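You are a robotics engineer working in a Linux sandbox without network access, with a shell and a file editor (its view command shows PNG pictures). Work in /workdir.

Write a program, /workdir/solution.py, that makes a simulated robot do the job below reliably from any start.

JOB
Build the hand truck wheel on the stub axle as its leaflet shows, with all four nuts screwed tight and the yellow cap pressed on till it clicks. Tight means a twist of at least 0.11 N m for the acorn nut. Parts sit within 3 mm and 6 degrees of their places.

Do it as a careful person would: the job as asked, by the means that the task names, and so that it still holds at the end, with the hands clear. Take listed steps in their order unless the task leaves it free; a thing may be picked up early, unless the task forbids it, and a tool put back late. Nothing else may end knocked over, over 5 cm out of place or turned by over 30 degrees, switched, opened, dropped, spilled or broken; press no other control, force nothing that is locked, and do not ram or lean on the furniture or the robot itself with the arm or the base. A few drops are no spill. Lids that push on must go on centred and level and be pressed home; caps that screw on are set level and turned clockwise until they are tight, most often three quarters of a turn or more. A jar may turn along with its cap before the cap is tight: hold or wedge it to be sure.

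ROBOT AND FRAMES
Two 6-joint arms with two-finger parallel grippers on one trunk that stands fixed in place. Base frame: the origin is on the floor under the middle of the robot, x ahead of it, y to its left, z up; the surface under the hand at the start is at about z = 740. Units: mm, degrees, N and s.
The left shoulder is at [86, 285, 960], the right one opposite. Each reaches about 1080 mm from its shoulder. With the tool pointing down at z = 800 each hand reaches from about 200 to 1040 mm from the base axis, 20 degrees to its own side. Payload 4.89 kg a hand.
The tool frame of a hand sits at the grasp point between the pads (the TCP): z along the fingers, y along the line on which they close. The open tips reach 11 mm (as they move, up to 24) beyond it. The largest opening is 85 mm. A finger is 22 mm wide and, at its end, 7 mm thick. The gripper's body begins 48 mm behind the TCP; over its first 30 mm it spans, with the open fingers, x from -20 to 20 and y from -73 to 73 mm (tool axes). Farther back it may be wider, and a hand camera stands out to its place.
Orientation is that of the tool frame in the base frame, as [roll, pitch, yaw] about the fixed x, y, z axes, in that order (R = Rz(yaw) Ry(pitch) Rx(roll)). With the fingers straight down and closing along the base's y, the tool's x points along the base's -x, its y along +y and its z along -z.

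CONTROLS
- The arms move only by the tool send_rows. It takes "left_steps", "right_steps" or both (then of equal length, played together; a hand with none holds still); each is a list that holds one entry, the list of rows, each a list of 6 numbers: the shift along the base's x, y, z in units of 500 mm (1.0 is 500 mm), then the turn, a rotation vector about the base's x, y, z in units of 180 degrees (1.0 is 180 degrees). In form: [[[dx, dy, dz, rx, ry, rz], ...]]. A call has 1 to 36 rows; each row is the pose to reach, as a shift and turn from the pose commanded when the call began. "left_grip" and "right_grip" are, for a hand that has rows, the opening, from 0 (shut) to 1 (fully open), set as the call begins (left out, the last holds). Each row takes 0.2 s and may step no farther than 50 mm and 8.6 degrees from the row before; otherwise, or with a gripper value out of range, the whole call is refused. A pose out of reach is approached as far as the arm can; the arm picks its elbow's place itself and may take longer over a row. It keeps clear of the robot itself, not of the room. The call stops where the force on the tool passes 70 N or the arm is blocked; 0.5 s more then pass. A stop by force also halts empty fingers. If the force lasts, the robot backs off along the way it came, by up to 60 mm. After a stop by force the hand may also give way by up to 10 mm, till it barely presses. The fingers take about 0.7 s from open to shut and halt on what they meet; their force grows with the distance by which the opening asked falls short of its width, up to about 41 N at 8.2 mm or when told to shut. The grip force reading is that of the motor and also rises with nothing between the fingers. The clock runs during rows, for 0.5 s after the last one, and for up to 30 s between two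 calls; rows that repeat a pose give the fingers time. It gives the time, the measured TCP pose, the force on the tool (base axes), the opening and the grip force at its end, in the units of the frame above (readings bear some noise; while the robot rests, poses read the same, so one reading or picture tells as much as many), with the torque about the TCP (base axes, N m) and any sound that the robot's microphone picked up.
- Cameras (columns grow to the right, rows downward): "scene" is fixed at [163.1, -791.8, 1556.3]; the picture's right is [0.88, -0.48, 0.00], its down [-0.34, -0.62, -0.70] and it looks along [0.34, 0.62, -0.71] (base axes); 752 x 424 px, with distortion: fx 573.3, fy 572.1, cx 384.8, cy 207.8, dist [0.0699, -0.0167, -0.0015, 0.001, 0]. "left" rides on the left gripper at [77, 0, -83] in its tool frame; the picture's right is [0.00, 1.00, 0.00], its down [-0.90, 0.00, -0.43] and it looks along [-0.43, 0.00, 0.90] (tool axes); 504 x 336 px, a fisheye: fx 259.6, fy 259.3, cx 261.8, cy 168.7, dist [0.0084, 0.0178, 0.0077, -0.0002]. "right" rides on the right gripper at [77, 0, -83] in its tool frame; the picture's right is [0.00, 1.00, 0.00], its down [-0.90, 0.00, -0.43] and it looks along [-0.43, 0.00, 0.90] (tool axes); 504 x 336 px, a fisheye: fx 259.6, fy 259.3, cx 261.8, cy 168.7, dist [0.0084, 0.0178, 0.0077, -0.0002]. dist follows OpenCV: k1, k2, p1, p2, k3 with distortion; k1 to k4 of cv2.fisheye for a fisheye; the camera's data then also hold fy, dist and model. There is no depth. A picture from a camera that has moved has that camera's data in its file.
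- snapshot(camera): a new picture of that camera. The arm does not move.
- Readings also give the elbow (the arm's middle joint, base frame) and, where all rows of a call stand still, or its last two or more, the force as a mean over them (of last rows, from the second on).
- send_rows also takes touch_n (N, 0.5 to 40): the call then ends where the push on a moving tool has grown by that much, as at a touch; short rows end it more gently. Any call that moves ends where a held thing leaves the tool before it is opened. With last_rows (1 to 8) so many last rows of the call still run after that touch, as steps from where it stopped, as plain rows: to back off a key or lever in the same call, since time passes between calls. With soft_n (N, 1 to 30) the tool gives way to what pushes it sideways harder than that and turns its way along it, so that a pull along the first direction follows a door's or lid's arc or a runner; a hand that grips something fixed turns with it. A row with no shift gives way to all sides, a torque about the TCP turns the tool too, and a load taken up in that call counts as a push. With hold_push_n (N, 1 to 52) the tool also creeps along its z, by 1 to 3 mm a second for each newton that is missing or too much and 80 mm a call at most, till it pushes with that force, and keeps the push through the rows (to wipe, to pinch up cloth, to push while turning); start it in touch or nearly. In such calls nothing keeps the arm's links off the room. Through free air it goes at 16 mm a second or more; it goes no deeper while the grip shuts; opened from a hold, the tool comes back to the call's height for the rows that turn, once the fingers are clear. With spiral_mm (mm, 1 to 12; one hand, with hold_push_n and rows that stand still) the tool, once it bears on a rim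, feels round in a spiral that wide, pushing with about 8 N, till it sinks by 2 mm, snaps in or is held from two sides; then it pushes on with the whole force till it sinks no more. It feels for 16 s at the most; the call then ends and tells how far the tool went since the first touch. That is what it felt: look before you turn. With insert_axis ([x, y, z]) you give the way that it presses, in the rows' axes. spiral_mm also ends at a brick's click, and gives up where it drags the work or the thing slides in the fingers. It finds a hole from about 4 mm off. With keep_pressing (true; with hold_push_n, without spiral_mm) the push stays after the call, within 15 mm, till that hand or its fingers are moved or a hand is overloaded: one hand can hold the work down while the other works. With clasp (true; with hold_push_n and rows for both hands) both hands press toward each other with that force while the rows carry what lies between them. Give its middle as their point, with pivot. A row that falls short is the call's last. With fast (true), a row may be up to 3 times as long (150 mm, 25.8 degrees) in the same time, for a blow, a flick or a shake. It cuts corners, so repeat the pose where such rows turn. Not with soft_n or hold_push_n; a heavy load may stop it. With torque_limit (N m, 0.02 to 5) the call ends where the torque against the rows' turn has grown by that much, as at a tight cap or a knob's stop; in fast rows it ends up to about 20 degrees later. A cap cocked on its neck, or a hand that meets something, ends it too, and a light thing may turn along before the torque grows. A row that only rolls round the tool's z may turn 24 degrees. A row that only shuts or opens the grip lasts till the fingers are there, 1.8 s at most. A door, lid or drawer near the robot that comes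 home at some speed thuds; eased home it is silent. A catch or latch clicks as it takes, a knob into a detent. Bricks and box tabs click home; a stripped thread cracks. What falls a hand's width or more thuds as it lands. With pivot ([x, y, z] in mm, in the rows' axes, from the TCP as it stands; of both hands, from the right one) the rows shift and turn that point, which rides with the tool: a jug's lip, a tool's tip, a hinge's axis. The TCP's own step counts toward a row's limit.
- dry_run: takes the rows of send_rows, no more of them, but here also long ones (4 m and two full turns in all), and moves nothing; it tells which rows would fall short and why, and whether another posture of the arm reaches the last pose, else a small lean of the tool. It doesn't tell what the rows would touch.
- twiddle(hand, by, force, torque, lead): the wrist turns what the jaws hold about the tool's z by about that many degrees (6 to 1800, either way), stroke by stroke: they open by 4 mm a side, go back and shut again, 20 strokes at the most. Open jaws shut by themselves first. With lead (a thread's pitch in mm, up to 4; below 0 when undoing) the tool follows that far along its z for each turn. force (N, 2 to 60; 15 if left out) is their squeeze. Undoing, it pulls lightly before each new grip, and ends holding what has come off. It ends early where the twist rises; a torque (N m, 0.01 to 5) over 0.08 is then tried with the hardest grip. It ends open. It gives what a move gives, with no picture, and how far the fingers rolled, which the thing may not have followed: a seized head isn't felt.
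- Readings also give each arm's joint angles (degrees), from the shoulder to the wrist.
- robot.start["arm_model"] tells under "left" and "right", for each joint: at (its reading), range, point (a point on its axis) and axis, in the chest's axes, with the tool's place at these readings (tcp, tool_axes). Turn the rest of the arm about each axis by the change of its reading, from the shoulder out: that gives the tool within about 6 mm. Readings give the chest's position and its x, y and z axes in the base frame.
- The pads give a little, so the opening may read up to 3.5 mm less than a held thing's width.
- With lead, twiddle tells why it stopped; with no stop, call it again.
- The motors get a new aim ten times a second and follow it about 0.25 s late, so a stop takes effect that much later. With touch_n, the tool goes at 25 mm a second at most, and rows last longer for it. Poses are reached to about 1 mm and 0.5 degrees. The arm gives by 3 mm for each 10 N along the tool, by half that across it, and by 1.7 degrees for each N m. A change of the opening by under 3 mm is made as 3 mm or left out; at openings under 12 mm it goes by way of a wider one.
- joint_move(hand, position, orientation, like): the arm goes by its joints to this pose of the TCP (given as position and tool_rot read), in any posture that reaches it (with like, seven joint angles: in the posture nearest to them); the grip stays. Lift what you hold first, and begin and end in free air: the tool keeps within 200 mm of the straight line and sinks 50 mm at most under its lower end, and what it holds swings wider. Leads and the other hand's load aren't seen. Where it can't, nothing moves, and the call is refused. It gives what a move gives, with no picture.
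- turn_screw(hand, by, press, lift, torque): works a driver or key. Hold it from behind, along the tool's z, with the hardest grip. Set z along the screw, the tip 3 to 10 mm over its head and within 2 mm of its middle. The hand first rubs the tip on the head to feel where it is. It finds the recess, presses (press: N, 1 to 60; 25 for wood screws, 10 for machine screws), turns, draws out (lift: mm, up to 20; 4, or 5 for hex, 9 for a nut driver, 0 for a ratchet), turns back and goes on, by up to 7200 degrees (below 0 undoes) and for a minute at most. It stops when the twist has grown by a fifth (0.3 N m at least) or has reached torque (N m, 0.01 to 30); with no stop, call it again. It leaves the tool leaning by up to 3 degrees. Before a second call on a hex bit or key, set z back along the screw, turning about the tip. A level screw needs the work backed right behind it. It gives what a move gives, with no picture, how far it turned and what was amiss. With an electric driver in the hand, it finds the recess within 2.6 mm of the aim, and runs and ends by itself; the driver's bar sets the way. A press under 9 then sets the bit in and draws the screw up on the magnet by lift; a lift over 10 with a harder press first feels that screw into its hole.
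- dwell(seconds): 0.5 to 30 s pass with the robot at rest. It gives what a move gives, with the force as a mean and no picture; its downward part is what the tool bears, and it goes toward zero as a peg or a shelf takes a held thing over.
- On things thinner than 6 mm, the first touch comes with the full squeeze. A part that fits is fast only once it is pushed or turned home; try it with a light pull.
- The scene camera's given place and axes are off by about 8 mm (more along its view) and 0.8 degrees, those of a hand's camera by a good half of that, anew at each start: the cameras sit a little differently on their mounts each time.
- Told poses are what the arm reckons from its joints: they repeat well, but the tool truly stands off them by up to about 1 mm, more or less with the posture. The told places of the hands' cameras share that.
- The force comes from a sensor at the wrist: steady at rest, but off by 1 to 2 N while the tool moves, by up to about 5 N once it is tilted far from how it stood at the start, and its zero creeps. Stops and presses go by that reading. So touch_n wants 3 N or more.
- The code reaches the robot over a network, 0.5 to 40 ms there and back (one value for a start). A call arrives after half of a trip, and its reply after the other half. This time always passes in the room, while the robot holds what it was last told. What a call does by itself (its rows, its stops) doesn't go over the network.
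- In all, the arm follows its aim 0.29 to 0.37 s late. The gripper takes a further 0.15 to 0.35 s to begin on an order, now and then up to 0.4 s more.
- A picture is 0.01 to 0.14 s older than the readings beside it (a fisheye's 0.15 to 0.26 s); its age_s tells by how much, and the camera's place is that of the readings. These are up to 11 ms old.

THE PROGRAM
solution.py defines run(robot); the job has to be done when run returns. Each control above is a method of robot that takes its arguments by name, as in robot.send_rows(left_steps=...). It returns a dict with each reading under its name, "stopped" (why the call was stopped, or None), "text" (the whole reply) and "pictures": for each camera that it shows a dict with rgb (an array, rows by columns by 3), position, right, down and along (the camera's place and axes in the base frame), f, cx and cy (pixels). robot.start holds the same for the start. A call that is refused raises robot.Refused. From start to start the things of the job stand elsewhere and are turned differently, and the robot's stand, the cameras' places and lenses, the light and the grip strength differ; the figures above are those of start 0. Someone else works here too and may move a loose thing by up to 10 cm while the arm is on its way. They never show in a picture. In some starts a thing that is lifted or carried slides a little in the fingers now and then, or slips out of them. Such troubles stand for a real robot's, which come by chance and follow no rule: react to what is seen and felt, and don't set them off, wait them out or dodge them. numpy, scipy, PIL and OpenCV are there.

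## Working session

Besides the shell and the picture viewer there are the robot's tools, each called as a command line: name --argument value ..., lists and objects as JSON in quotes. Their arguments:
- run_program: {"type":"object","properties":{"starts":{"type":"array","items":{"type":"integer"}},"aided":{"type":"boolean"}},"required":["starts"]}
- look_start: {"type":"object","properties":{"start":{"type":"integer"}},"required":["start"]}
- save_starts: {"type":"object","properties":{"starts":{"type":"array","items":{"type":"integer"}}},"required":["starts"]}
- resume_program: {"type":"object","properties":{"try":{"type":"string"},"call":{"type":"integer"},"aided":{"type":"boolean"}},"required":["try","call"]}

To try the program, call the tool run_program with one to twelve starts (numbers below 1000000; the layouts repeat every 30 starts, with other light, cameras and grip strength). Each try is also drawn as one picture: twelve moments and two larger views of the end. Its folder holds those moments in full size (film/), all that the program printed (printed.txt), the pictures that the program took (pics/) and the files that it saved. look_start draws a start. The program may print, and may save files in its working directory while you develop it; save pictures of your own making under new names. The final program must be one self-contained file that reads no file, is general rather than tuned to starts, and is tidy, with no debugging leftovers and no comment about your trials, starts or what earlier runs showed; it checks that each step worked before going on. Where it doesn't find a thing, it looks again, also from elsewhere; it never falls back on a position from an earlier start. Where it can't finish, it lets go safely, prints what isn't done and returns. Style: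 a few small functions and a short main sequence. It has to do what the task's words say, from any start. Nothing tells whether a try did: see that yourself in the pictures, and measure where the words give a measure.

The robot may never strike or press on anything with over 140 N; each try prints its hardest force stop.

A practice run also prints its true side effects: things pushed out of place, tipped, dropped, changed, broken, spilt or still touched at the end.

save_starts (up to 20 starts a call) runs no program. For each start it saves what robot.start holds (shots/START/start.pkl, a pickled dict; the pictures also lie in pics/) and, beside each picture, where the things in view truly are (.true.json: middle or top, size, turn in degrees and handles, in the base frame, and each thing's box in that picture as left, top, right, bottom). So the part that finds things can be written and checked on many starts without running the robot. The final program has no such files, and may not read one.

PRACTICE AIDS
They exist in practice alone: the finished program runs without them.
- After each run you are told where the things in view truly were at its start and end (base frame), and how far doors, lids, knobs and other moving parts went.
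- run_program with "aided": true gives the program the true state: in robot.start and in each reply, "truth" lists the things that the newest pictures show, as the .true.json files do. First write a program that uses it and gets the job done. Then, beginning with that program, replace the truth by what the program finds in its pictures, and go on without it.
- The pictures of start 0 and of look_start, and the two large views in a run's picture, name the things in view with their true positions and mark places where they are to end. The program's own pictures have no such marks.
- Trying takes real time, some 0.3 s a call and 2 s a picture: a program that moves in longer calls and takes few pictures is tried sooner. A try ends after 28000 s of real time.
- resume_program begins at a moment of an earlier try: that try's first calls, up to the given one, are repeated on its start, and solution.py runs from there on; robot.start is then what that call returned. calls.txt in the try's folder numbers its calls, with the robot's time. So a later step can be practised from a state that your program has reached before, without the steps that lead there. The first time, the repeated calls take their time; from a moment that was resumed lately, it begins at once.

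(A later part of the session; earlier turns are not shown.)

```bash
cd /workdir && cat src/f_cell.py
```

```text
# ---------------------------------------------------------------- finding and fetching parts

def grip_at(kind, foot, frame, lean, height, shift=0., floor=TABLE - 1.2, width=None, **traits):
    """(tool point, tool, hold) for fingers that close along the frame's y and lean from its z, the
    low corner of their tips at a height over the foot and not under the floor."""
    part, tool = PARTS[kind], frame @ down(0, lean)
    width = width or part.width
    ahead = 8 * np.sign(lean) if kind == 'washer' else np.clip(lean / 6, -5, 5)
    tip = foot + frame @ [ahead + shift, part.wall, height + 11 * abs(np.sin(np.radians(lean)))]
    tip[2] = max(tip[2], floor + 11 * abs(tool[2, 0]))
    at = tip - tool[:, 2] * tip_reach(width)
    return at, tool, Hold(kind, width, (foot - at) @ tool, tool.T @ frame, **traits)


def slants(cramped):
    """The leans and shifts of the fingers that are worth trying."""
    return [*product((0, -15, 15, -30, 30), (0, -5, 5) if cramped else (0,)), (-45, 0), (-60, -2)]


def grips(kind, foot, R, cramped):
    """Ways to grip a part as (detour, tool point, tool, hold); no detour means straight along its axis."""
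    part, floor = PARTS[kind], lowest(PARTS[kind], foot, R)
    if tilt(R) < 60:
        spins = range(0, 360, 90 if part.studs else 60 if kind == 'nut' else 15)
        if tilt(R) > 8 and not part.studs:
            spins = heading(R[2]), heading(R[2]) + 180
        for spin, (lean, shift) in product(spins, slants(cramped)):
            height = min(part.tips, 1.5) if lean and not part.large else part.tips
            yield abs(lean) / 2 + abs(shift), *grip_at(kind, foot, R @ turn(Z, spin), lean, height, shift,
                                                       leeway=max(.6 * part.height - height, 0))
    elif tilt(R) < 110:     # from its side it is stood up
        ends = [(foot, R), (foot + R[:, 2] * part.height, R @ turn(X, 180))][:1 + part.two_sided]
        for (end, frame), lean in product(ends, (-65, -55)):
            yield 1, *grip_at(kind, end, frame @ turn(Z, heading(frame[2])), lean, 2.5, floor=floor + 1.5, feel=2.5)
    elif tilt(R) > 160 and not part.large:      # from its head it is first laid on its side
        for frame in (turn(Z, yaw) @ turn(Y, -90) for yaw in range(0, 360, 30)):
            side = foot + R[:, 2] * part.height / 2 - frame[:, 2] * part.radius
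            yield 1, *grip_at(kind, side, frame, -65, 2.5, floor=floor + 1.5, feel=2.5, play=(-4, 5.5), leeway=5,
                              next_grip=(0, 25))
    if 60 <= tilt(R) <= 160 or cramped and tilt(R) > 8:
        yield from rough_grips(kind, foot, R, cramped)


def rough_grips(kind, foot, R, cramped):
    """Grips that only serve to take the part as it lies to where there is more room."""
    part = PARTS[kind]
    middle, floor = foot + R[:, 2] * part.height / 2, lowest(part, foot, R)
    for spin, (lean, shift) in product(range(0, 360, 30 if cramped else 90), slants(cramped)):
        frame = turn(Z, heading(-R[:, 2]) + spin)
        along = abs(frame[:, 1] @ R[:, 2])
        width = along * part.height + abs(1 - along ** 2) ** .5 * part.width
        yield 60 + 30 * along + 20 * (spin % 90 > 0) + abs(shift), *grip_at(
            kind, np.array([*middle[:2], floor]), frame, lean, 4.5, shift, width=width, next_grip=(-spin, 25),
            feel=5.5, leeway=1.4 * (middle[2] - floor) - 4, play=(.7 * min(part.width, part.height) - width, 5.5))


def approach(at, tool, widths, posts):
    """How far the hand has to rise to stay clear of the posts as it shuts, and from where it comes in."""
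    hand = np.vstack([hand_spheres(at, tool, width) for width in widths])
    beside, over, under = gaps(hand, posts)
    rise = -over[(beside < 1) & (under <= 0)].min(initial=0)
    if not np.any((beside < 3) & (under > 0)):
        return rise, 25 * Z
    blocked = any(room(hand + as_spheres(rise * Z - back * tool[:, 2]), posts) < 0 for back in (5, 20, 35))
    return np.inf if blocked else rise, -70 * tool[:, 2]


def cheapest(options):
    """The options whose first item, the cost, is finite, the cheapest first."""
    return sorted((option for option in options if option[0] < np.inf), key=lambda option: option[0])


class Cell:
    """The two arms at the table; one works while the other rests."""

    def __init__(self, robot):
        self.arms = self.right, self.left = Arm(robot, 'right'), Arm(robot, 'left')
        self.busy, self.table, self.lost = self.right, None, None
        self.setbacks, self.random = 0, np.random.default_rng(0)
        self.misses = []        # where grips have failed since the last one that worked

    def go(self, arm, at, tool, grip=None, hover=0 * Z):
        around = (self.table.posts(), self.table.floor()) if self.table else ()
        for other in self.arms:
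            if other is not arm and np.linalg.norm(other.at - other.rest) > 20:
                other.travel(other.rest, down(), *around)
        self.busy = arm
        arm.travel(at, tool, *around, grip=grip, hover=hover)

    def effort(self, arm, at, tool, gap, posts, least_room=-8):
        """What speaks against a pose. After setbacks chance has a say, so that other poses get tried."""
        if not arm.reaches(at, tool):
            return np.inf
        spheres = arm.spheres(at, tool, gap)
        free, over_table = room(spheres, posts), spheres[:, 2] - spheres[:, 3] - TABLE
        if free < least_room or np.any(over_table < np.where(spheres[:, 3], 8, -2)):
            return np.inf
        return (180 - tilt(tool) + 5 * max(15 - free, 0) + 15 * (arm is not self.busy)
                + abs(arm.roll(at, tool) - arm.roll(arm.at, arm.tool)) / 20
                + self.random.uniform(0, 10 * min(self.setbacks, 4)))

    def find_stand(self):
        for at in ([540, -130, 1060], [620, -330, 1060], [620, 100, 1060]):
            self.go(self.right, np.array(at, float), down(), 85)
            plan = Plan([self.right.look()], np.array([650, at[1], TABLE + 8]), (250, 330))
            plate = cv2.blur(plan.colours[..., BLUE], (int(140 / plan.CELL) + 1, int(100 / plan.CELL) + 1))
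            if plate.max() > .6:
                return plan.points[plate > plate.max() - .02].mean(0) - 8 * Z
        raise Trouble('the stub axle is not in sight')

    def calibrate(self, arm, doubt):
        """Fits the stand and the camera's mount to views from all round; returns the axle's foot."""
        aim, views, poses = self.table.axle + 8 * Z, [], []
        for yaw in range(-160, 180, 60):
            tools = [down(yaw, lean) for lean in (0, 20, -20)]
            options = [(aim - tool @ [-30, 0, 142], tool) for tool in tools]
            poses += cheapest((self.effort(arm, *pose, 85, self.table.posts()), *pose) for pose in options)[:1]
        for _, at, tool in sorted(poses, key=lambda pose: arm.roll(*pose[1:])):
            with suppress(Unreachable):
                self.go(arm, at, tool, 85)
                views.append(arm.look())
        arm.mount[:] = 0
        freedom = np.diag([doubt, doubt, 0, 0, 0, 1, 4, 4, 4, .5, .5, .5])
        foot, _, _, sharpness = fit(views, STAND, self.table.axle, np.eye(3), freedom, (20, 12, 8, 5, 3, 3, 2, 2))
        if sharpness < 1.35:
            raise Trouble('the stub axle does not show clearly')
        return foot

    def overview(self):
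        views = []
        for (arm, dy), (dx, lean) in product([(self.left, 330), (self.right, -330), (self.right, 0)], [(-72, -12), (90, 10)]):
            shift = self.random.uniform(-40, 40) * (self.setbacks > 0)
            with suppress(Unreachable):
                self.go(arm, self.table.axle + [dx, dy + shift, 300], down(shift / 2, lean), 85)
                views.append(arm.look())
        return views

    def list_things(self, views):
        for large in (True, False):
            self.table.note(views, self.table.axle, self.table.REACH, large)

    def survey(self):
        """Finds the axle, the leaflet and the parts."""
        table = self.table = Table(self.find_stand())
        views = self.overview()
        table.find_leaflet(views[-1])
        table.axle = table.wheel = self.calibrate(self.right, 6)
        self.calibrate(self.left, .5)
        table.find_leaflet(views[-1])
        self.list_things(views)
        table.rests = [Post(*thing.at[:2], 25, TABLE + 14) for thing in table.things if thing.kind == 'washer']
        return True

    def look_at(self, point, distance):
        """Two views of the point, a quarter turn apart."""
        options, posts = [], self.table.posts()

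        def cost_of(arm, at, tool):
            sight = as_spheres(np.linspace(point, at + tool @ CAMERA, 16)[1:], 3)
            return self.effort(arm, at, tool, 85, posts) + 100 * (room(sight, posts[posts[:, 2] > 30]) < 0)

        for arm, yaw, lean, away, quarter in product(self.arms, range(0, 360, 45), (0, -20, 20, -40, 40),
                                                     (distance, distance + 50), (90, -90)):
            tool = down(yaw, lean)
            at, other = point - away * tool[:, 2], tool @ turn(Z, quarter)
            if arm.reaches(at, tool) and abs(arm.roll(at, tool) + quarter) < arm.ROLL:
                cost = cost_of(arm, at, tool) + cost_of(arm, at, other)
                options.append((cost + 40 * (arm is self.left) + away, arm, at, tool, quarter))
        for _, arm, at, tool, quarter in cheapest(options)[:30]:
            with suppress(Unreachable):
                self.go(arm, at, tool, 85)
                first = arm.look()
                arm.spin(quarter)
                return [first, arm.look()]
        raise Trouble('there is no room to look at a part')

    def examine(self, thing, kind):
        """Looks closely at a listed thing and its neighbours; returns it if it is of this kind or a twin."""
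        part = PARTS[kind]
        views = self.look_at(thing.at, 62 + .9 * part.radius)
        self.table.things.remove(thing)
        if part.large:
            self.table.note(views, thing.at, 160, True)
        self.table.note(views, thing.at, 120, False)
        guesses = [guess for twin in twins(kind)
                   for guess in self.table.spots(views, twin, thing.at, 25 + part.radius / 3, .1)[:2]]
        if all(np.linalg.norm(guess.at - thing.at) > 10 for guess in guesses if guess.kind == kind):
            guesses.append(Thing(kind, thing.at))
        if result := recognise(views, guesses, self.table.admits, 1 - .03 * min(self.setbacks, 4)):
            kind, foot, R = result
            found = Thing(kind, foot + R[:, 2] * PARTS[kind].height / 2, pose=(foot, R))
            if not self.table.is_fixed(found):
                self.table.add(found)
                return found

    def search(self, kind, point):
        """Lists what may be this kind of part round the point and below, on the table or on top of something."""
        views = self.look_at(np.array([*point[:2], min(point[2], TABLE + 40)]), 150)
        self.table.note(views, point, 200, PARTS[kind].large)
        known = [thing.at for thing in self.table.things if thing.kind in twins(kind)]
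        self.table.things += [spot for spot in self.table.spots(views, kind, point, 130)
                              if spot.at[2] < point[2] + 40 and all(apart(spot.at, at) > 20 for at in known)][:3]

    def search_all(self, kind):
        """Lists anew what is on the table, on the wheel and under it."""
        self.misses = []
        self.list_things(self.overview())
        under = [turn(Z, angle + 35 * self.setbacks) @ [85, 0, 8] for angle in range(0, 360, 90)]
        for offset in [*under, 100 * Z] if HUB in self.table.mounted and self.setbacks else []:
            with suppress(Trouble):
                self.search(kind, self.table.axle + offset)

    def look_for_lost(self):
        lost, self.lost = self.lost, None
        if lost:
            self.search(lost.kind, lost.at)

    def doubt(self, thing, kind):
        """What speaks against looking at the thing for this kind; other colours count after setbacks only."""
        if thing.kind in twins(kind):
            in_the_way = np.interp(apart(thing.at, self.table.axle), [60, 110, WHEEL_ROOM, 200], [1.2, .3, .3, 0])
            return (apart(thing.at, self.busy.at) / 2000 + .3 * (thing.kind != kind) - in_the_way
                    - min(thing.strength, .75))
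        alike = PARTS[thing.kind].large == PARTS[kind].large
        return self.random.uniform(1, 2) - thing.strength if alike and self.setbacks > 1 else np.inf

    def find(self, kind):
        """A loose part of this kind, with its pose."""
        self.look_for_lost()
        tried = [self.table.site(step) + PARTS[step.kind].height / 2 * Z for step in self.table.mounted
                 if step.kind in twins(kind)]
        tried += [at for at in self.misses if sum(apart(at, other) < 20 for other in self.misses) > 3]
        for _ in range(8):
            likely = cheapest((self.doubt(thing, kind), thing) for thing in self.table.things
                              if all(np.linalg.norm(thing.at - at) > 20 for at in tried))
            if not likely:
                break
            tried.append(likely[0][1].at)
            found = self.examine(likely[0][1], kind)
            if found and found.kind == kind:
                return found
        self.search_all(kind)
        raise Trouble(f'no {kind} found')

    def places(self, arm, hold, near):
        """Tool poses that set the held part on a free spot where the right hand gets at it well."""
        part, posts = PARTS[hold.kind], self.table.posts()
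        spots = [spot for spot in self.table.free_spots(part, near) if 380 < apart(spot, self.right.base) < 840]
        for first in range(0, len(spots), 12):
            options = []
            for spot, yaw in product(spots[first:first + 12], range(0, 360, 30)):
                at, tool = hold.tool_pose(spot, turn(Z, yaw))
                if (cost := self.effort(arm, at + 5 * Z, tool, hold.width + 14, posts, 8)) < np.inf:
                    again = grip_at(hold.kind, spot, turn(Z, yaw + hold.next_grip[0]), hold.next_grip[1], max(part.tips, 2))
                    cost += self.effort(self.right, *again[:2], part.width + 40, posts)
                    options.append((cost + apart(spot, near) / 10, at, tool))
            yield from (option[1:] for option in cheapest(options)[:4])

    def reach_for(self, thing, aside):
        """Brings an open hand to the best grip: (arm, where it hovers, hold, whether that hold serves for mounting)."""
        table, part, options = self.table, PARTS[thing.kind], []
        posts, wheel = table.posts(without=thing), np.array(table.wheel_posts())
        cramped = not part.large and (self.setbacks > 1 or apart(thing.at, table.axle) < 130)
        for (detour, at, tool, hold), spare in product(grips(thing.kind, *thing.pose, cramped), (19, 11, 6)[:2 + cramped]):
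            opening = hold.width + spare + 6 * bool(part.wall)
            rise, hover = approach(at, tool, (opening, hold.width), wheel)
            for arm in self.arms if rise < hold.leeway + 1 else ():
                ready = arm is self.right and not detour and not aside and rise < 3
                cost = self.effort(arm, at + rise * Z, tool, opening, posts) + 50 * (not ready) + detour - spare
                options.append((cost + 12 * rise, arm, at, rise, tool, hold, opening, hover, ready))
        for _, arm, at, rise, tool, hold, opening, hover, ready in cheapest(options)[:30]:
            if ready or next(self.places(arm, hold, thing.at), None):
                with suppress(Unreachable):
                    self.go(arm, at + rise * Z, tool, opening, hover)
                    hold.foot, hold.feel = hold.foot - rise * tool[2], max(hold.feel, min(rise, 5))
                    return arm, hover, hold, ready
        raise Trouble(f'there is no way to grip the {thing.kind}')

    def take(self, thing, aside=False):
        """Picks the thing up. True if the right hand now holds it ready to be mounted; otherwise it
        has been put on a free spot, upright if that could be done."""
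        thing.strength = 0.
        self.misses.append(thing.at)
        arm, hover, hold, ready = self.reach_for(thing, aside)
        depth, way, opening, aim = np.linalg.norm(hover), -unit(hover), arm.read('finger_gap'), arm.at - hover
        arm.way_out = [(arm.at, arm.tool)] if hover[:2].any() else []
        if arm.lower(depth + hold.feel, 6, way=way) < depth - 4 - hold.feel:
            raise Trouble(f'the fingers met something over the {thing.kind}')
        gap = arm.grip(0)
        if not hold.play[0] < gap - hold.width < hold.play[1]:
            arm.grip(opening)
            raise Trouble(f'the fingers missed the {thing.kind}')
        hold.foot += (aim - arm.read('position')) @ way * way @ arm.tool
        arm.hold, hold.width, self.misses = hold, min(hold.width, gap + 2), []
        self.table.things.remove(thing)
        if not ready:
            self.put_down(arm)
        return ready

    def put_down(self, arm):
        for at, tool in self.places(arm, arm.hold, arm.at):
            with suppress(Unreachable):
                self.go(arm, at, tool, hover=14 * Z)
                return self.let_go(arm, 16)
        raise Trouble(f'there is no room for the {arm.hold.kind}')

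    def let_go(self, arm, depth):
        """Lowers what the hand holds until it rests, and opens the fingers."""
        arm.lower(depth, 4)
        hold, arm.hold, part = arm.hold, None, PARTS[arm.hold.kind]
        arm.grip(hold.width + 14)
        self.table.add(Thing(hold.kind, arm.at + arm.tool @ (hold.foot + hold.R[:, 2] * part.height / 2)))

    def recover(self, trouble):
        """Empties the hand after a setback."""
        print(trouble.args[0])
        self.setbacks, arm = self.setbacks + 1, self.busy
        if isinstance(trouble, Dropped):
            self.lost = trouble.args[1]
            arm.grip(PARTS[self.lost.kind].width + 10)
        try:
            if arm.hold and self.setbacks % 4:
                self.put_down(arm)
            elif arm.hold:
                self.let_go(arm, 170)
        except Trouble as further:
            self.recover(further)

    def persist(self, action, *arguments, attempts=30):
        """Repeats the action until it reports success; False if it never does."""
        self.setbacks = 0
        for _ in range(attempts):
            try:
                if action(*arguments):
                    return True
            except Trouble as trouble:
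                self.recover(trouble)
        return False
```

```bash
cd /workdir && cat src/g_job.py; ls -la out/exam2.txt; ps aux | grep t_exam | head
```

```text
# ---------------------------------------------------------------- building the wheel

def make_room(cell):
    """Moves off one small part that the wheel would hide; True once none is left."""
    cell.look_for_lost()
    for thing in sorted(cell.table.things, key=lambda thing: -thing.strength):
        if thing.kind in ('nut', 'washer', 'cap') and 50 < apart(thing.at, cell.table.axle) < WHEEL_ROOM:
            if (found := cell.examine(thing, thing.kind)) and found.kind != 'sleeve':
                cell.take(found, aside=True)
            return False
    return True


def check_seat(view, hold, at, tool):
    """Corrects the hold by a picture, for the part may have slid or tipped in the fingers."""
    part, results = PARTS[hold.kind], []
    doubt = errors((1, .3, 1.5), (1.5 if part.wall else .5, 2, 3 * part.studs), tool)
    for slide in range(0, min(int(part.height - part.tips), 13), 4):
        foot, R, _, sharpness = fit([view], part.bodies, at + tool @ (hold.foot + slide * Z), tool @ hold.R, doubt)
        results.append((sharpness - slide / 80, foot, R))
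    _, foot, R = max(results, key=lambda result: result[0])
    hold.foot, hold.R = (foot - at) @ tool, tool.T @ R


def aim(cell, step):
    """Holds the part over its site, checks in a picture how it sits in the fingers and lines it up."""
    arm, table, hold = cell.right, cell.table, cell.right.hold

    def pose(quarter):
        over = np.array([*table.site(step)[:2], TABLE + AXLE_HEIGHT + 15])
        return hold.tool_pose(over, turn(Z, table.wheel_yaw + quarter))

    quarter = min((0, 90, 180, 270), key=lambda q: cell.effort(arm, *pose(q), hold.width, table.posts()))
    cell.go(arm, *pose(quarter))
    view = arm.look()
    check_seat(view, hold, *arm.measured())
    if step.stud is not None and not table.find_wheel(view):
        raise Trouble('the studs do not show clearly')
    arm.move([pose(quarter)])


def foot_height(arm):
    at, tool = arm.measured()
    return (at + tool @ arm.hold.foot)[2] - TABLE


def slip_on(arm, step):
    """Lowers the held part onto the axle or stud as far as it or the fingers go."""
    def sink():
        arm.lower(foot_height(arm) - goal + (4 if step.drive else 1.5), 7, [foot_height(arm) - step.entry])

    def stuck():
        return foot_height(arm) > (goal + step.entry) / 2

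    goal = max(step.seat + step.drive, step.ledge - arm.hold.foot[2] + tip_reach(arm.hold.width))
    over, arm.heard = arm.at - (foot_height(arm) - step.entry) * Z, ''
    sink()
    if step.kind == 'tire':     # held by one side, it would cock in a spiral
        for shift in arc(0, 0, 1.6, 1.6, range(0, 600, 100)):
            if stuck():
                arm.move([(over + [*shift, 0], arm.tool)])
                sink()
    elif stuck():
        arm.play([(arm.at, arm.tool)], hold_push_n=10, spiral_mm=4)
    if stuck() or step.kind == 'nut' and foot_height(arm) < goal - 3:
        raise Trouble(f'the {step.kind} does not go on')


def press_home(arm):
    arm.lower(9, 19)
    if 'snap' not in arm.heard and 'click' not in arm.heard:
        raise Trouble('the cap did not click')


def tighten(arm, idle):
    """Nudges the nut on until the twist over idle is ample or forces the fingers apart, then eases off.
    True if the nut is tight."""
    twists, most, gap = [], 0., arm.read('finger_gap')
    for nudge in range(14):
        arm.spin(2.5)
        twists.append(arm.read('wrist_torque')[2] - idle)
        most, forced = max(most, sum(twists[-3:]) / 3), arm.read('finger_gap') > gap + 1
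        if most > AMPLE or forced or nudge > 2 and most < .04 or arm.roll(arm.at, arm.tool) > arm.ROLL + 3:
            break
    for _ in range(4):
        if arm.read('wrist_torque')[2] - idle > .06:
            arm.spin(-2.5)
    return most > (TIGHT if forced else AMPLE)


def screw_down(arm, table, step):
    """Turns the nut in the fingers clockwise, stroke by stroke, until it is down and tight."""
    at, thread = table.site(step) + (11.5 + tip_reach(13)) * Z, step.drive / PITCH * 360
    idle = []
    while table.turned < 2 * thread:
        arm.grip(21)
        arm.move([(at, arm.tool)])
        arm.spin(-60 * ((arm.roll(arm.at, arm.tool) + arm.ROLL) // 60))
        idle.append(arm.read('wrist_torque')[2])
        start = arm.roll(arm.at, arm.tool)
        if abs(arm.grip(0) - PARTS['nut'].width) > 3:
            raise Trouble('the nut is not between the fingers')
        stroke = 60 * ((arm.ROLL - start) // 60)
        quick = np.clip(thread - 300 - table.turned, 0, stroke)
        free = ((not quick or arm.spin(quick, torque_limit=.08))
                and (quick == stroke or arm.spin(stroke - quick, 6, torque_limit=.06)))
        tight = not free and tighten(arm, np.mean(idle[-5:]))
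        table.turned += arm.roll(arm.at, arm.tool) - start
        if tight and table.turned < thread - 300:
            raise Trouble('the nut binds before it is down')
        if tight:
            return
    raise Trouble('the nut does not get tight')


def look_down(cell, step):
    arm, table, part = cell.right, cell.table, PARTS[step.kind]
    height = max(TABLE + step.seat + part.height + 45 + .7 * part.radius, TABLE + AXLE_HEIGHT + 30)
    at, tools = np.array([*table.site(step)[:2], height]), [down(table.wheel_yaw + yaw) for yaw in (0, 90, 180, 270)]
    cell.go(arm, at, min(tools, key=lambda tool: cell.effort(arm, at, tool, 85, table.posts())), 85)
    return arm.look()


def is_on(cell, step, colour=0.):
    """Looks whether the part is on its site, with at least this much of its colour showing."""
    view, table, part = look_down(cell, step), cell.table, PARTS[step.kind]
    if HUB in table.mounted:
        table.find_wheel(view, step.stud)
    site, doubt = table.site(step), errors((.7, .7, 2 + step.drive / 3), (1.5, 1.5, 4 * part.studs))
    foot, R, _, sharpness = fit([view], part.bodies, site, turn(Z, table.wheel_yaw), doubt)
    return (sharpness > .9 and view.colour_share(part, foot, R) >= colour
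            and apart(foot, site) < 4 and -6 < foot[2] - site[2] < 6 + step.drive and tilt(R) < 7)


def grip_on_site(cell, step):
    """Grips a part that is on its site but not driven home; False if the fingers miss it."""
    arm, table, part = cell.right, cell.table, PARTS[step.kind]
    foot = table.site(step) + step.drive * Z
    poses = [grip_at(step.kind, foot, turn(Z, table.wheel_yaw + yaw), 0, part.tips)[:2] for yaw in (0, 90, 180, 270)]
    cell.go(arm, *min(poses, key=lambda pose: abs(arm.roll(*pose))), part.width + 12, hover=25 * Z)
    if arm.lower(25, 6) > 21 and abs(arm.grip(0) - part.width) < 2.5:
        return True
    arm.grip(part.width + 12)
    return False


def has_fallen_on(cell, step):
    """Whether a part that was lost is on its site; if it has yet to be driven home, it is gripped there."""
    if not is_on(cell, step, PARTS[step.kind].shows):
        return False
    return grip_on_site(cell, step) if step.drive else cell.lost and apart(cell.lost.at, cell.table.site(step)) < 25


def mount(cell, step):
    """One attempt at a step; True if the part is on."""
    arm, table = cell.right, cell.table
    if not (cell.setbacks and has_fallen_on(cell, step)):
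        if not cell.take(cell.find(step.kind)):
            return False
        table.turned = 0.
        aim(cell, step)
        slip_on(arm, step)
    arm.hold, cell.lost = None, Thing(step.kind, table.site(step))
    try:
        if step.kind == 'cap':
            press_home(arm)
        elif step.kind == 'nut':
            screw_down(arm, table, step)
    finally:
        arm.grip(PARTS[step.kind].width + 9)
    if not step.drive and not is_on(cell, step):
        raise Trouble(f'the {step.kind} is not in its place')
    table.mounted.append(step)
    cell.lost, table.turned = None, 0.
    return True


def straighten(cell):
    """Turns the wheel by its rim towards the way that it stands in the leaflet; True once it does."""
    if not cell.table.find_wheel(look_down(cell, RIM)):
        raise Trouble('the wheel does not show clearly')
    off = (cell.table.wheel_yaw + 45) % 90 - 45
    if abs(off) > 2 and grip_on_site(cell, RIM):
        cell.right.spin(off, 4, torque_limit=.3)
        cell.right.grip(PARTS['rim'].width + 9)
        cell.table.wheel_yaw -= off
    return abs(off) <= 2


def withdraw(cell):
    for arm in cell.arms:
        cell.persist(lambda: cell.go(arm, arm.rest, down()) or True, attempts=2)


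def run(robot):
    cell, steps = Cell(robot), list(STEPS)
    if cell.persist(cell.survey, attempts=3):
        while steps:
            if steps[0].kind in ('hub', 'tire'):
                cell.persist(make_room, cell)
            if not cell.persist(mount, cell, steps[0]):
                break
            steps.pop(0)
    if not steps:
        cell.persist(straighten, cell, attempts=4)
    withdraw(cell)
    print('Not done: ' + ', '.join(step.kind for step in steps) if steps else 'The wheel is built.')
-rw-r--r-- 1 agent agent 0 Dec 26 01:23 out/exam2.txt
agent    10740  0.0  0.0   4320  2660 ?        S    02:07   0:00 grep t_exam
```

```bash
cd /workdir && cat dev/x_juggle.py dev/lg.sh dev/t_grip.py; cat dev/footer.py
```

```text
# dev only: drops parts over the wheel again and again and reports each recovery
def print(*a): say('!!!', *a); _troubles.append(a[0])
_rng, _move, _troubles, _armed, _last, IGNORE = None, Arm.move, [], [], [], []
def out(*a): say('###', *a); sys.stdout.write(' '.join(map(str, a)) + '\n')
def move(arm, poses, **o):
    who = [f.name for f in traceback.extract_stack()]
    if not (_armed and arm.hold and who[-2] == 'travel' and 'aim' in who and len(poses) > 4): return _move(arm, poses, **o)
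    tb = _armed.pop().table
    near = [i for i, (p, R) in enumerate(poses[:-2]) if i > 1 and apart(p, tb.axle) < (120 if RIM in tb.mounted else 85)] or [len(poses) - 3]
    k = max(int(_rng.choice(near)) - 1, 1); kind = arm.hold.kind
    _move(arm, poses[:k], **o)
    hold, arm.hold = arm.hold, None
    _move(arm, poses[k:k + 3], **{**o, 'grip': hold.width + 12})
    lost = Thing(kind, arm.at + arm.tool @ hold.foot)
    arm.robot.robot.dwell(seconds=1); Spy.n += 1
    r = arm.robot.robot.snapshot(camera='scene'); Spy.n += 1; Spy.looks.append(dict(n=Spy.n, who=['scene'], side='scene'))
    ts = [t for t in r.get('truth') or [] if KIND.get(t['name'].split()[-1]) == kind and all(apart(t['centre'], p) > 12 for p in IGNORE)
          and not (apart(t['centre'], tb.axle) < 3 and t['centre'][2] < 785)]
    _last[:] = [np.array(t['centre'], float) for t in ts[:1]] + [' '.join('r%d a%d z%d t%d' % (apart(t['centre'], tb.axle), heading(t['centre'] - tb.axle), t['centre'][2] - 740, t['tilt']) for t in ts)]
    say('DROP', kind, lost.at - tb.axle, _last[-1])
    raise Dropped(f'DROP {kind}', lost)
Arm.move = move
_doubt = Cell.doubt
Cell.doubt = lambda cell, thing, kind: np.inf if any(apart(thing.at, p) < 14 for p in IGNORE) else _doubt(cell, thing, kind)
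def fetch(cell, step):
    if cell.setbacks == 0 and cell.lost and has_fallen_on(cell, step): _troubles.append('ON'); return True
    return cell.take(cell.find(step.kind))
def juggle(cell, step, count):
    if not cell.persist(fetch, cell, step, attempts=10): return False
    res = []
    for _ in range(count):
        _armed[:] = [cell]
        try: aim(cell, step)
        except Trouble as t: cell.recover(t)
        if _armed and cell.right.hold: _armed.clear(); continue
        _troubles.clear(); t0 = Spy.t
        ok = cell.persist(fetch, cell, step, attempts=10)
        short = ','.join(' '.join(t.split()[1:3]) if t.startswith('the') else t for t in _troubles)
        res.append(f"{_last[-1] if _last else ''}" + (f" @{t0:.0f} [{short}]" if short else '') + ('' if ok else ' FAIL'))
        if not ok or 'ON' in _troubles: break
    out(step.kind + ':', '; '.join(res))
    if 'ON' in _troubles: cell.right.grip(60); return 'on'
    if ok: cell.persist(lambda: (cell.right.hold and cell.put_down(cell.right)) or True, attempts=2)
    return ok
def _run(robot):
    global _rng
    _rng = np.random.default_rng(int(abs(robot.start['pictures']['scene']['rgb'].sum())))
    cell = Cell(robot); cell.persist(cell.survey, attempts=3); tb = cell.table
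    for i, step in enumerate(STEPS[:8]):
        if step.kind in ('hub', 'tire'): cell.persist(make_room, cell)
        r = juggle(cell, step, 2) if i in (4, 5) else True
        if r == 'on': tb.mounted.append(step); cell.lost = None; continue
        if not r or not cell.persist(mount, cell, step, attempts=8): return out('stuck at', step.kind)
    IGNORE[:] = [t.at for t in tb.things if t.kind == 'nut' and t.strength > .6][1:]
    for _ in range(2):
        r = juggle(cell, STEPS[8], 4)
        if r is not True:
            cell.lost = None; IGNORE[:] = IGNORE[1:] + _last[:-1]
            if r == 'on': break
    IGNORE.clear()
    juggle(cell, STEPS[12], 3); cell.lost = None; juggle(cell, STEPS[13], 2)
#!/bin/bash
# lg.sh RUN FROM_T TO_T
awk -v a=$2 -v b=$3 '{ if (match($0,/^  [0-9]+ t[0-9]+/)) { split($0,f," "); t=substr(f[2],2)+0 } if (t>=a && t<=b) print }' runs/$1/log.txt | sed 's/stopped in row/row/; s/(right hand): //; s/the force on the tool changed by as much as/TOUCH/; s/the torque grew by the amount asked.*/TORQUE/; s/np.float64//g; s/array//g' | grep -v SPIRAL | cut -c1-${4:-190}
# plans grips for the hard cases of the set
import sys; sys.path.insert(0,'/workdir/dev')
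from t_exam import *
class Rob:
    start={f'{s}_{k}':v for s,y in (('right',-520),('left',520)) for k,v in (('position',[450,y,1100]),('tool_rot',[180,0,180]),('finger_gap',85))}
def one(c):
    cv2.setNumThreads(1)
    tb=table_of(c); th=Thing(c['kind'],c['at']); tb.things.append(th)
    r=Stub(tb,[view_of(c['run'],L) for L in c['two']]).examine(th,c['kind'])
    if not r: return
    cell=Cell(Rob()); cell.table=tb; got=[]
    cell.go=lambda arm,at,tool,*a:got.append((at,tool,*a)); t0=time.process_time()
    s=f"{c['run'][1:3]}_{c['run'][9:]}:{c['n']} {r.kind} r{apart(r.at,tb.axle):.0f} z{r.at[2]-740:.0f} t{tilt(r.pose[1]):.0f} done{len(tb.mounted)} "
    try: arm,hover,hold,ready=cell.reach_for(r,False)
    except Trouble as e: return s+'NO WAY'
    at,tool,opening,_=got[0]; low=hand_spheres(at,tool,hold.width)[:-4,2].min()-740
    return s+f"{arm.side[0]} lean{180-tilt(tool):.0f} spare{opening-hold.width:.0f} w{hold.width} low{low:.1f} feel{hold.feel} {'under' if hover[:2].any() else ''} {'ready' if ready else ''} {time.process_time()-t0:.1f}s"
if __name__=='__main__':
    C=[pick(x) for x in sys.argv[1:] if ':' in x]
    if not C:
        seen=set()
        for c in SET:
            if group(c)=='hard':
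                key=(c['run'],*np.round(np.array(loose(c,22)[0]['centre'])/6))
                if key not in seen: seen.add(key); C.append(c)
    with Pool(2) as p: print('\n'.join(filter(None,p.map(one,C,2))))


# ================================================================ dev only
import pickle, time, sys, traceback, base64
np.set_printoptions(suppress=True, precision=2, linewidth=250)
RESUME = None
KIND = {'plate': 'rim', **{k: k for k in PARTS}}
def say(*a):
    with open('log.txt', 'a') as f: f.write(' '.join(map(str, a)) + '\n')
def print(*a): say('!!!', *a); sys.stdout.write(f'[{Spy.t:.0f}] ' + ' '.join(map(str, a)) + '\n')
class Spy:
    t, n, truth, looks, states = 0, 0, None, [], {}
    def __init__(s, robot): s.robot, s.start, s.Refused = robot, robot.start, robot.Refused
    def send_rows(s, **k):
        r = s.robot.send_rows(**k); Spy.n += 1; Spy.t = r['t']; side = 'right' if 'right_steps' in k else 'left'
        g = lambda n: np.array(r[f'{side}_{n}'])
        who = [f.name for f in traceback.extract_stack()[-5:-1] if f.name not in ('play', 'move', 'wrapped')]
        o = {a.replace(side + '_', ''): (round(b * 85) if 'grip' in a else b) for a, b in k.items() if 'steps' not in a and b is not False}
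        extra = [l for l in r['text'].split('\n') if 'reach' in l or 'spiral' in l or 'felt' in l or ('hold_push_n' in k and ':' not in l)]
        say(f"  {Spy.n} t{r['t']:.0f} {side[0]} {'.'.join(who[-2:])} {len(k[side + '_steps'][0])} {o or ''} p{g('position')} F{g('contact_force')} Tz{g('wrist_torque')[2]} gap{g('finger_gap')} q{np.delete(g('joint angles'), 2).round().astype(int).tolist()}",
            (r['stopped'] or '')[:75], r.get('heard') or '', extra or '')
        if 'spiral_mm' in k: say('   SPIRAL', r['text'].split('\n')[-3:])
        return r
    def dry_run(s, **k):
        r = s.robot.dry_run(**k); Spy.n += 1
        if 'every row is in reach' not in r['text']: say(f'  {Spy.n} DRY', r['text'][:260].replace('\n', ' '))
        return r
    def snapshot(s, **k):
        r = s.robot.snapshot(**k); Spy.n += 1; Spy.truth = r.get('truth'); return r
def true_of(kind, at):
    ts = [t for t in Spy.truth or [] if KIND.get(t['name'].split()[-1]) == kind]
    return min(ts, key=lambda t: np.linalg.norm(t['centre'] - at)) if ts else None
def versus(kind, foot, R):
    c = foot + R[:, 2] * PARTS[kind].height / 2; t = true_of(kind, c)
    return f"{kind} c{c} tilt {tilt(R):.1f} yaw {heading(R[:, 0]):.1f} dir {heading(-R[:, 2]):.0f}" + (f" | err {c - t['centre']} true tilt {t['tilt']} yaw {t['yaw']}" if t else '')
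_look = Arm.look
def look(arm):
    v = _look(arm); who = [f.name for f in traceback.extract_stack()[-4:-1]]
    v.n = Spy.n; Spy.looks.append(dict(n=Spy.n, who=who, side=arm.side, pose=arm.measured(), gap=arm.read('finger_gap'), mount=arm.mount.copy(), truth=Spy.truth,
                                       picture={k: x for k, x in v.picture.items() if k != 'rgb'}))
    pickle.dump(Spy.looks, open('looks.pkl', 'wb')); return v
Arm.look = look
_fit = fit
def fit(views, bodies, foot, R, *a):
    r = _fit(views, bodies, foot, R, *a); who = sys._getframe(1).f_code.co_name
    if who == 'check_seat': return r
    if who == 'match' and len(a[-1]) == 3 and a[-1][0] == 6: pass
    elif who != 'measure':
        kind = next((k for k, p in PARTS.items() if p.bodies is bodies), None)
        say(f' FIT {who} #{views[-1].n} moved {r[0] - foot} turned {turn_between(R, r[1])} len {r[2]:.0f} sharp {r[3]:.2f}', versus(kind, *r[:2]) if kind else (r[0], round(heading(r[1][:, 0]), 1), views[0].mount if bodies is STAND else (t := true_of('hub', r[0])) and (t['centre'], t['yaw'] % 90)))
    return r
fit.__name__ = 'fit'
_cs = check_seat
def check_seat(view, hold, at, tool):
    f0, R0 = at + tool @ hold.foot, tool @ hold.R; _cs(view, hold, at, tool); f, R = at + tool @ hold.foot, tool @ hold.R
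    say(f' FIT aim #{view.n} moved {f - f0} turned {turn_between(R0, R)} len 0 sharp 0', versus(hold.kind, f, R))
_tighten = tighten
def tighten(*a):
    r = _tighten(*a); say(f' TWIST {r:.3f} idle {a[1]:.3f}'); return r
_fw = Table.find_wheel
def find_wheel(tb, view, *a):
    r = _fw(tb, view, *a); t = true_of('hub', tb.wheel); say(f' WHEEL #{view.n} {r} {tb.wheel} yaw {tb.wheel_yaw:.1f}', t and (t['centre'], (t['yaw'] + 45) % 90 - 45)); return r
Table.find_wheel = find_wheel
_measure = measure
def measure(views, kind, *a):
    rs = list(_measure(views, kind, *a)); r = max(rs, key=lambda r: r[0], default=None)
    if r: say(f' MEASURE #{views[-1].n} merit {r[0]:.1f} clarity {r[1]:.2f}', versus(*r[2:]))
    return rs
_examine = Cell.examine
def examine(cell, thing, kind):
    say(f'EXAMINE {thing.kind} {thing.at} {thing.strength:.2f} for {kind}'); return _examine(cell, thing, kind)
Cell.examine = examine
_take = Cell.take
def take(cell, thing, aside=False):
    say(f'TAKE {thing.kind} {thing.at} aside={aside}'); return _take(cell, thing, aside)
Cell.take = take
_screw = screw_down
def screw_down(*a):
    _screw(*a); say('SCREWED', a[1].turned)
_persist = Cell.persist
def persist(cell, action, *a, **k):
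    tb = cell.table
    if tb:
        say(f'==== {action.__name__} {a[1:]} call {Spy.n} t{Spy.t:.0f}', ' '.join(f'{t.kind}{t.at[:2].round()}{t.strength:.2f}' for t in tb.things))
        Spy.states[Spy.n] = dict(axle=tb.axle, wheel=tb.wheel, wheel_yaw=tb.wheel_yaw, leaflet=[*map(tuple, tb.leaflet)], rests=[*map(tuple, tb.rests)], done=len(tb.mounted),
            things=[(t.kind, t.at, t.strength) for t in tb.things], arms=[(x.mount.copy(), x.at, x.tool) for x in cell.arms], busy=cell.busy.side, n=Spy.n)
        pickle.dump(Spy.states, open('states.pkl', 'wb'))
    if RESUME and action.__name__ == 'survey':
        s = pickle.loads(base64.b64decode(RESUME)); tb = cell.table = Table(s['axle']); Spy.n = s['n']
        tb.wheel, tb.wheel_yaw, tb.leaflet, tb.rests, tb.mounted = s['wheel'], s['wheel_yaw'], [Post(*p) for p in s['leaflet']], [Post(*p) for p in s['rests']], STEPS[:s['done']]
        tb.things = [Thing(*t) for t in s['things']]; cell.busy = getattr(cell, s['busy'])
        for x, (m, at, tool) in zip(cell.arms, s['arms']): x.mount[:], x.at, x.tool = m, at, tool
        return True
    if action.__name__ == 'mount' and a[1] in tb.mounted: return True
    if action.__name__ == 'make_room' and RESUME and len(tb.mounted) > 6: return True
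    if action.__name__ == 'mount' and STEPS.index(a[1]) >= STOP: return False
    return _persist(cell, action, *a, **k)
Cell.persist = persist
STOP = 99
_run = run
def run(robot):
    try: _run(Spy(robot))
    except Exception: say(traceback.format_exc()); print('CRASH', traceback.format_exc().split('\n')[-2][:200])
```

```bash
cd /workdir && bash dev/lg.sh 027_start84 440 700 170 | head -90
```

```text
  339 t440 r take.grip 1 {'grip': 0} p[ 755.3 -540.   766.8] F[-0.9 -0.3  0.6] Tz-0.01 gap34.0 q[-21, 44, 87, 131, 90, 68]   
  341 t444 r travel 14  p[ 593.5 -251.7  879.3] F[ 0.4  0.3 -1. ] Tz-0.01 gap34.0 q[4, 18, 110, 128, 90, 95]   
  342 t445 r travel 3 {'grip': 47} p[ 564.2 -199.   879.2] F[-0.1 -1.1  0.2] Tz-0.01 gap46.8 q[10, 17, 111, 129, 90, 100]   
DROP bearing [ -0.     0.09 112.8 ] r100 a-45 z5 t180
!!! DROP bearing
  345 t448 r recover.grip 1 {'grip': 45} p[ 564.3 -199.1  879.2] F[ 0.  -1.3  0.3] Tz-0.01 gap44.0 q[10, 17, 111, 129, 90, 100]   
==== fetch (Step(kind='bearing', seat=68, entry=98, ledge=79, drive=0.0, stud=None),) call 345 t448 rim[ 474. -645.]0.93 tire[576.   7.]0.92 nut[490. 219.]0.92 nut[378. 1
  347 t451 r travel 5 {'fast': True, 'grip': 85} p[ 564.2 -199.1  876.3] F[-0.3 -0.5  0.5] Tz-0.01 gap84.8 q[10, 18, 111, 129, 90, 100]   
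 FIT match #348 moved [ 0.5  -0.53  0.  ] turned [ 0.    0.   -0.06] len 318 sharp 1.81 (([ 564.75, -199.76,  773.  ]), (-0.4), ([565.0, -201.0, 799.0], 89.0))
 WHEEL #348 True [ 564.75 -199.76  740.  ] yaw -0.4 ([565.0, -201.0, 799.0], -1.0)
 FIT is_on #348 moved [-0.34  0.11  4.52] turned [-2.97 -1.15  0.  ] len 855 sharp 1.07 bearing c[ 563.8  -198.83  818.01] tilt 3.2 yaw -0.4 dir -69 | err [-71.2   72.17 
  350 t453 r travel 1  p[ 564.3 -199.2  894.4] F[ 0.  -0.3  0.3] Tz-0.01 gap84.8 q[10, 16, 110, 126, 90, 100]   
  351 t455 r travel 7 {'fast': True, 'grip': 85} p[ 564.1 -199.2  930.2] F[ 0.1 -0.8 -0.1] Tz-0.03 gap84.8 q[10, 13, 108, 121, 90, 145]   
  353 t456 r look_at.spin 4  p[ 564.1 -199.2  930.3] F[-0.7  0.  -0.3] Tz-0.01 gap84.8 q[10, 13, 108, 122, 90, 55]   
EXAMINE bearing [ 577.25 -144.14  769.5 ] 0.35 for bearing
  356 t461 r travel 10 {'fast': True, 'grip': 85} p[635.7 -86.1 867.5] F[-0.1  1.2 -0.7] Tz0.05 gap84.8 q[24, 55, 49, 65, 104, 163]   
  358 t462 r look_at.spin 4  p[635.6 -86.1 867.5] F[-0.3  2.3 -0.3] Tz0.14 gap84.8 q[24, 54, 49, 66, 104, 73]   
 MEASURE #359 merit 12.3 clarity 1.10 bearing c[ 570.7  -142.36  763.39] tilt 45.1 yaw -120.0 dir 86 | err [-64.3  128.64  18.39] true tilt 180 yaw -94.0
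TAKE bearing [ 570.7  -142.36  763.39] aside=False
!!! there is no way to grip the bearing
EXAMINE bearing [ 549.25 -144.14  787.5 ] 0.33 for bearing
  361 t468 r travel 10 {'fast': True, 'grip': 85} p[ 549.  -144.6  865.3] F[-0.5 -0.3  0.8] Tz-0.01 gap84.8 q[16, 20, 110, 130, 90, 151]   
  363 t469 r look_at.spin 4  p[ 549.  -144.5  865.5] F[-0.8 -1.   0.6] Tz0.0 gap84.8 q[16, 20, 110, 130, 90, 61]   
EXAMINE bearing [ 570.7  -142.36  763.39] 0.00 for bearing
  366 t475 r travel 10 {'fast': True, 'grip': 85} p[628.5 -84.4 861.3] F[-0.9  1.6 -0.1] Tz0.14 gap84.8 q[24, 54, 51, 67, 103, 164]   
  368 t476 r look_at.spin 4  p[628.5 -84.4 861.2] F[-0.8  1.  -0.5] Tz0.07 gap84.8 q[24, 54, 51, 67, 104, 74]   
 MEASURE #369 merit 11.8 clarity 1.08 bearing c[ 572.46 -146.31  760.39] tilt 43.8 yaw -108.0 dir 84 | err [-62.54 124.69  15.39] true tilt 180 yaw -94.0
 FIT recognise #369 moved [-0.02 -4.33  0.  ] turned [-0.   -0.   -0.89] len 415 sharp 1.42 bearing c[ 572.39 -150.63  756.09] tilt 43.8 yaw -108.9 dir 83 | err [-62.61 1
TAKE bearing [ 572.39 -150.63  756.09] aside=False
!!! there is no way to grip the bearing
EXAMINE bearing [ 572.39 -150.63  756.09] 0.00 for bearing
  371 t481 r travel 9 {'fast': True, 'grip': 85} p[630.6 -92.5 854.4] F[-0.3  1.3 -0.6] Tz0.07 gap84.8 q[23, 54, 53, 68, 104, 163]   
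  373 t483 r look_at.spin 4  p[630.6 -92.3 854.1] F[-0.7  2.  -1.2] Tz0.15 gap84.8 q[23, 54, 53, 68, 104, 73]   
 MEASURE #374 merit 11.8 clarity 0.95 bearing c[ 575.38 -149.86  761.73] tilt 28.4 yaw -103.6 dir 77 | err [-59.62 121.14  16.73] true tilt 180 yaw -94.0
TAKE bearing [ 575.38 -149.86  761.73] aside=False
!!! there is no way to grip the bearing
EXAMINE bearing [ 575.38 -149.86  761.73] 0.00 for bearing
  376 t488 r travel 9 {'fast': True, 'grip': 85} p[ 610.9 -114.8  821.5] F[-0.1  1.4 -0.9] Tz0.06 gap84.8 q[22, 51, 63, 76, 104, 162]   
  378 t489 r look_at.spin 4  p[ 610.9 -114.8  821.2] F[ 0.1  2.2 -0.5] Tz0.11 gap84.8 q[22, 51, 63, 76, 104, 72]   
 MEASURE #379 merit 11.4 clarity 1.02 bearing c[ 576.16 -148.78  759.19] tilt 42.0 yaw -87.7 dir 83 | err [-58.84 122.22  14.19] true tilt 180 yaw -94.0
 FIT recognise #379 moved [ 0.41 -3.61  0.  ] turned [ 0.   -0.   -1.99] len 527 sharp 1.27 bearing c[ 576.44 -152.37  755.79] tilt 42.0 yaw -89.6 dir 81 | err [-58.56 11
TAKE bearing [ 576.44 -152.37  755.79] aside=False
!!! there is no way to grip the bearing
EXAMINE nut [490.25 218.77 751.  ] 0.92 for bearing
  381 t493 r travel 1  p[ 610.8 -114.6  849.2] F[ 0.2  1.2 -0.4] Tz0.03 gap84.8 q[22, 50, 62, 73, 104, 72]   
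  382 t497 r travel 14 {'fast': True, 'grip': 85} p[489.9 218.9 828.7] F[-1.9 -1.  -0.1] Tz-0.01 gap84.8 q[46, 47, 71, 118, 90, -89]   
  384 t498 r look_at.spin 4  p[490.1 218.7 828.2] F[-0.4  0.5  0.8] Tz-0.02 gap84.8 q[46, 47, 70, 117, 90, 1]   
EXAMINE cap [ 628.25 -395.14  751.  ] 0.97 for bearing
  387 t504 r travel 20 {'fast': True, 'grip': 85} p[ 627.9 -395.3  828.5] F[-0.9  0.2  0. ] Tz-0.02 gap84.8 q[-11, 24, 111, 135, 90, 34]   
  389 t506 r look_at.spin 4  p[ 628.  -395.2  828.7] F[-1.6 -0.8 -0.4] Tz-0.02 gap84.8 q[-11, 24, 110, 135, 90, -56]   
 MEASURE #390 merit 5.1 clarity 0.52 bearing c[ 628.25 -399.    747.02] tilt 0.0 yaw 0.1 dir -180 | err [  -6.75 -128.      2.02] true tilt 180 yaw -94.0
EXAMINE nut [538.25 170.77 751.  ] 0.93 for bearing
  392 t512 r travel 17 {'fast': True, 'grip': 85} p[538.3 171.2 828.3] F[-0.6 -0.4 -0.4] Tz-0.01 gap84.8 q[41, 46, 73, 118, 90, -94]   
  394 t513 r look_at.spin 4  p[538.7 170.9 828.3] F[-0.6 -1.1 -0.1] Tz-0.02 gap84.8 q[41, 46, 73, 118, 90, -4]   
EXAMINE nut [376.25 166.77 751.  ] 0.77 for bearing
  397 t517 r travel 8 {'fast': True, 'grip': 85} p[376.1 166.7 828.6] F[ 0.4 -0.1 -0.4] Tz-0.01 gap84.8 q[50, 35, 93, 128, 90, 5]   
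  399 t518 r look_at.spin 4  p[376.2 166.8 828.6] F[-0.6 -0.8  0.4] Tz-0.01 gap84.8 q[50, 35, 93, 127, 90, -85]   
EXAMINE nut [738.25  72.77 751.  ] 0.86 for bearing
  402 t523 r travel 12 {'fast': True, 'grip': 85} p[738.8  72.1 829. ] F[-0.8 -0.4  0.5] Tz-0.01 gap84.8 q[27, 57, 51, 108, 90, -63]   
  404 t525 r look_at.spin 4  p[738.6  72.3 829.3] F[-0.1 -0.6  0.7] Tz-0.01 gap84.8 q[27, 57, 52, 108, 90, 27]   
EXAMINE collar [198.25 270.77 751.  ] 0.33 for bearing
  407 t530 r travel 16 {'fast': True, 'grip': 85} p[233.6 235.4 810.8] F[-0.7 -0.3  1. ] Tz-0.15 gap84.8 q[50, 37, 105, 147, 50, -84]   
  409 t531 r look_at.spin 4  p[233.4 235.5 810.3] F[-1.9  0.3  1.4] Tz-0.19 gap84.8 q[50, 38, 104, 146, 50, 6]   
EXAMINE washer [ 722.25 -445.14  751.  ] 0.78 for bearing
  412 t533 r travel 1  p[233.5 235.4 847.5] F[ 0.  -0.3  0. ] Tz-0.11 gap84.8 q[50, 34, 104, 141, 50, 6]   
  413 t539 r travel 23 {'fast': True, 'grip': 85} p[ 722.4 -445.1  828.2] F[-1.5 -0.9  0.4] Tz-0.02 gap84.8 q[-14, 34, 93, 128, 90, 32]   
  415 t540 r look_at.spin 4  p[ 722.3 -444.8  828.2] F[-1.6  0.   0.2] Tz0.0 gap84.8 q[-14, 34, 94, 128, 90, 121]   
 MEASURE #416 merit 4.2 clarity 0.58 bearing c[ 719.93 -442.87  753.82] tilt 99.4 yaw -117.9 dir -171 | err [  84.93 -171.87    8.82] true tilt 180 yaw -94.0
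EXAMINE nut [ 635.38 -253.86  751.  ] 0.42 for bearing
  418 t544 r travel 8 {'fast': True, 'grip': 85} p[ 635.2 -280.2  824.2] F[ 0.  -1.2  1.1] Tz-0.04 gap84.8 q[-8, 27, 109, 133, 70, 82]   
  420 t546 r look_at.spin 4  p[ 635.2 -280.4  824.3] F[-1.2 -0.8  0.9] Tz-0.1 gap84.8 q[-8, 27, 109, 133, 70, -8]   
 MEASURE #421 merit 56.9 clarity 1.75 bearing c[ 634.72 -270.9   745.13] tilt 0.0 yaw -1.1 dir -180 | err [-0.28  0.1   0.13] true tilt 180 yaw -94.0
 MEASURE #421 merit 8.7 clarity 0.73 bearing c[ 631.46 -263.08  749.34] tilt 29.5 yaw -122.3 dir 57 | err [-3.54  7.92  4.34] true tilt 180 yaw -94.0
 FIT recognise #421 moved [-0.12 -0.03  0.  ] turned [ 0.    0.   -0.11] len 1500 sharp 1.76 bearing c[ 634.59 -270.94  745.5 ] tilt 0.0 yaw -1.2 dir -180 | err [-0.41  0
TAKE bearing [ 634.59 -270.94  745.5 ] aside=False
  423 t550 r travel 1  p[ 634.9 -280.2  840. ] F[-0.9 -0.8  0.5] Tz-0.09 gap84.8 q[-8, 25, 109, 131, 70, -8]   
  424 t553 r travel 12 {'fast': True, 'grip': 54} p[ 634.7 -270.8  791.3] F[-0.7 -0.9  0.6] Tz-0.01 gap53.5 q[2, 31, 107, 138, 90, -147]   
  425 t555 r take.lower 7 {'touch_n': 6} p[ 635.  -271.3  766.5] F[-0.5 -0.3  1. ] Tz0.0 gap53.5 q[2, 33, 108, 141, 90, -147]   
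  426 t556 r take.grip 1 {'grip': 0} p[ 635.1 -271.3  766.5] F[-0.7 -0.4  1.3] Tz0.0 gap34.5 q[2, 33, 108, 141, 90, -147]   
  428 t558 r travel 5  p[ 626.  -262.   866.4] F[-0.6 -0.6  0.7] Tz-0.01 gap34.5 q[2, 23, 105, 128, 90, -139]   
  429 t560 r travel 3 {'grip': 47} p[ 599.7 -234.8  879.9] F[-0.6 -0.9 -0.4] Tz-0.01 gap47.5 q[5, 20, 108, 128, 90, -114]   
DROP bearing [ 35.34 -35.71 113.1 ] r144 a-27 z5 t0
!!! DROP bearing
  432 t562 r recover.grip 1 {'grip': 45} p[ 599.5 -235.1  879.7] F[-1.  -0.7 -0.2] Tz-0.01 gap44.5 q[5, 20, 108, 128, 90, -114]   
==== fetch (Step(kind='bearing', seat=68, entry=98, ledge=79, drive=0.0, stud=None),) call 432 t562 bearing[ 576. -152.]0.00 rim[ 474. -645.]0.93 tire[576.   7.]0.92 coll
  434 t565 r travel 6 {'fast': True, 'grip': 85} p[ 564.8 -199.1  876.3] F[-0.5 -0.8  1. ] Tz-0.01 gap85.2 q[10, 18, 111, 129, 90, -80]   
 FIT match #435 moved [ 0.53 -0.72  0.  ] turned [0. 0. 0.] len 318 sharp 1.92 (([ 564.78, -199.95,  773.  ]), (-0.4), ([565.0, -201.0, 799.0], 0.0))
 WHEEL #435 True [ 564.78 -199.95  740.  ] yaw -0.4 ([565.0, -201.0, 799.0], 0.0)
 FIT is_on #435 moved [0.54 0.65 3.7 ] turned [-0.17  1.06  0.  ] len 841 sharp 1.07 bearing c[ 564.89 -198.56  817.2 ] tilt 1.1 yaw -0.4 dir -171 | err [-128.11   66.44 
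  437 t567 r travel 1  p[ 564.5 -199.   890.7] F[ 0.5 -0.1  0.1] Tz-0.01 gap85.2 q[10, 16, 110, 126, 90, -80]   
```

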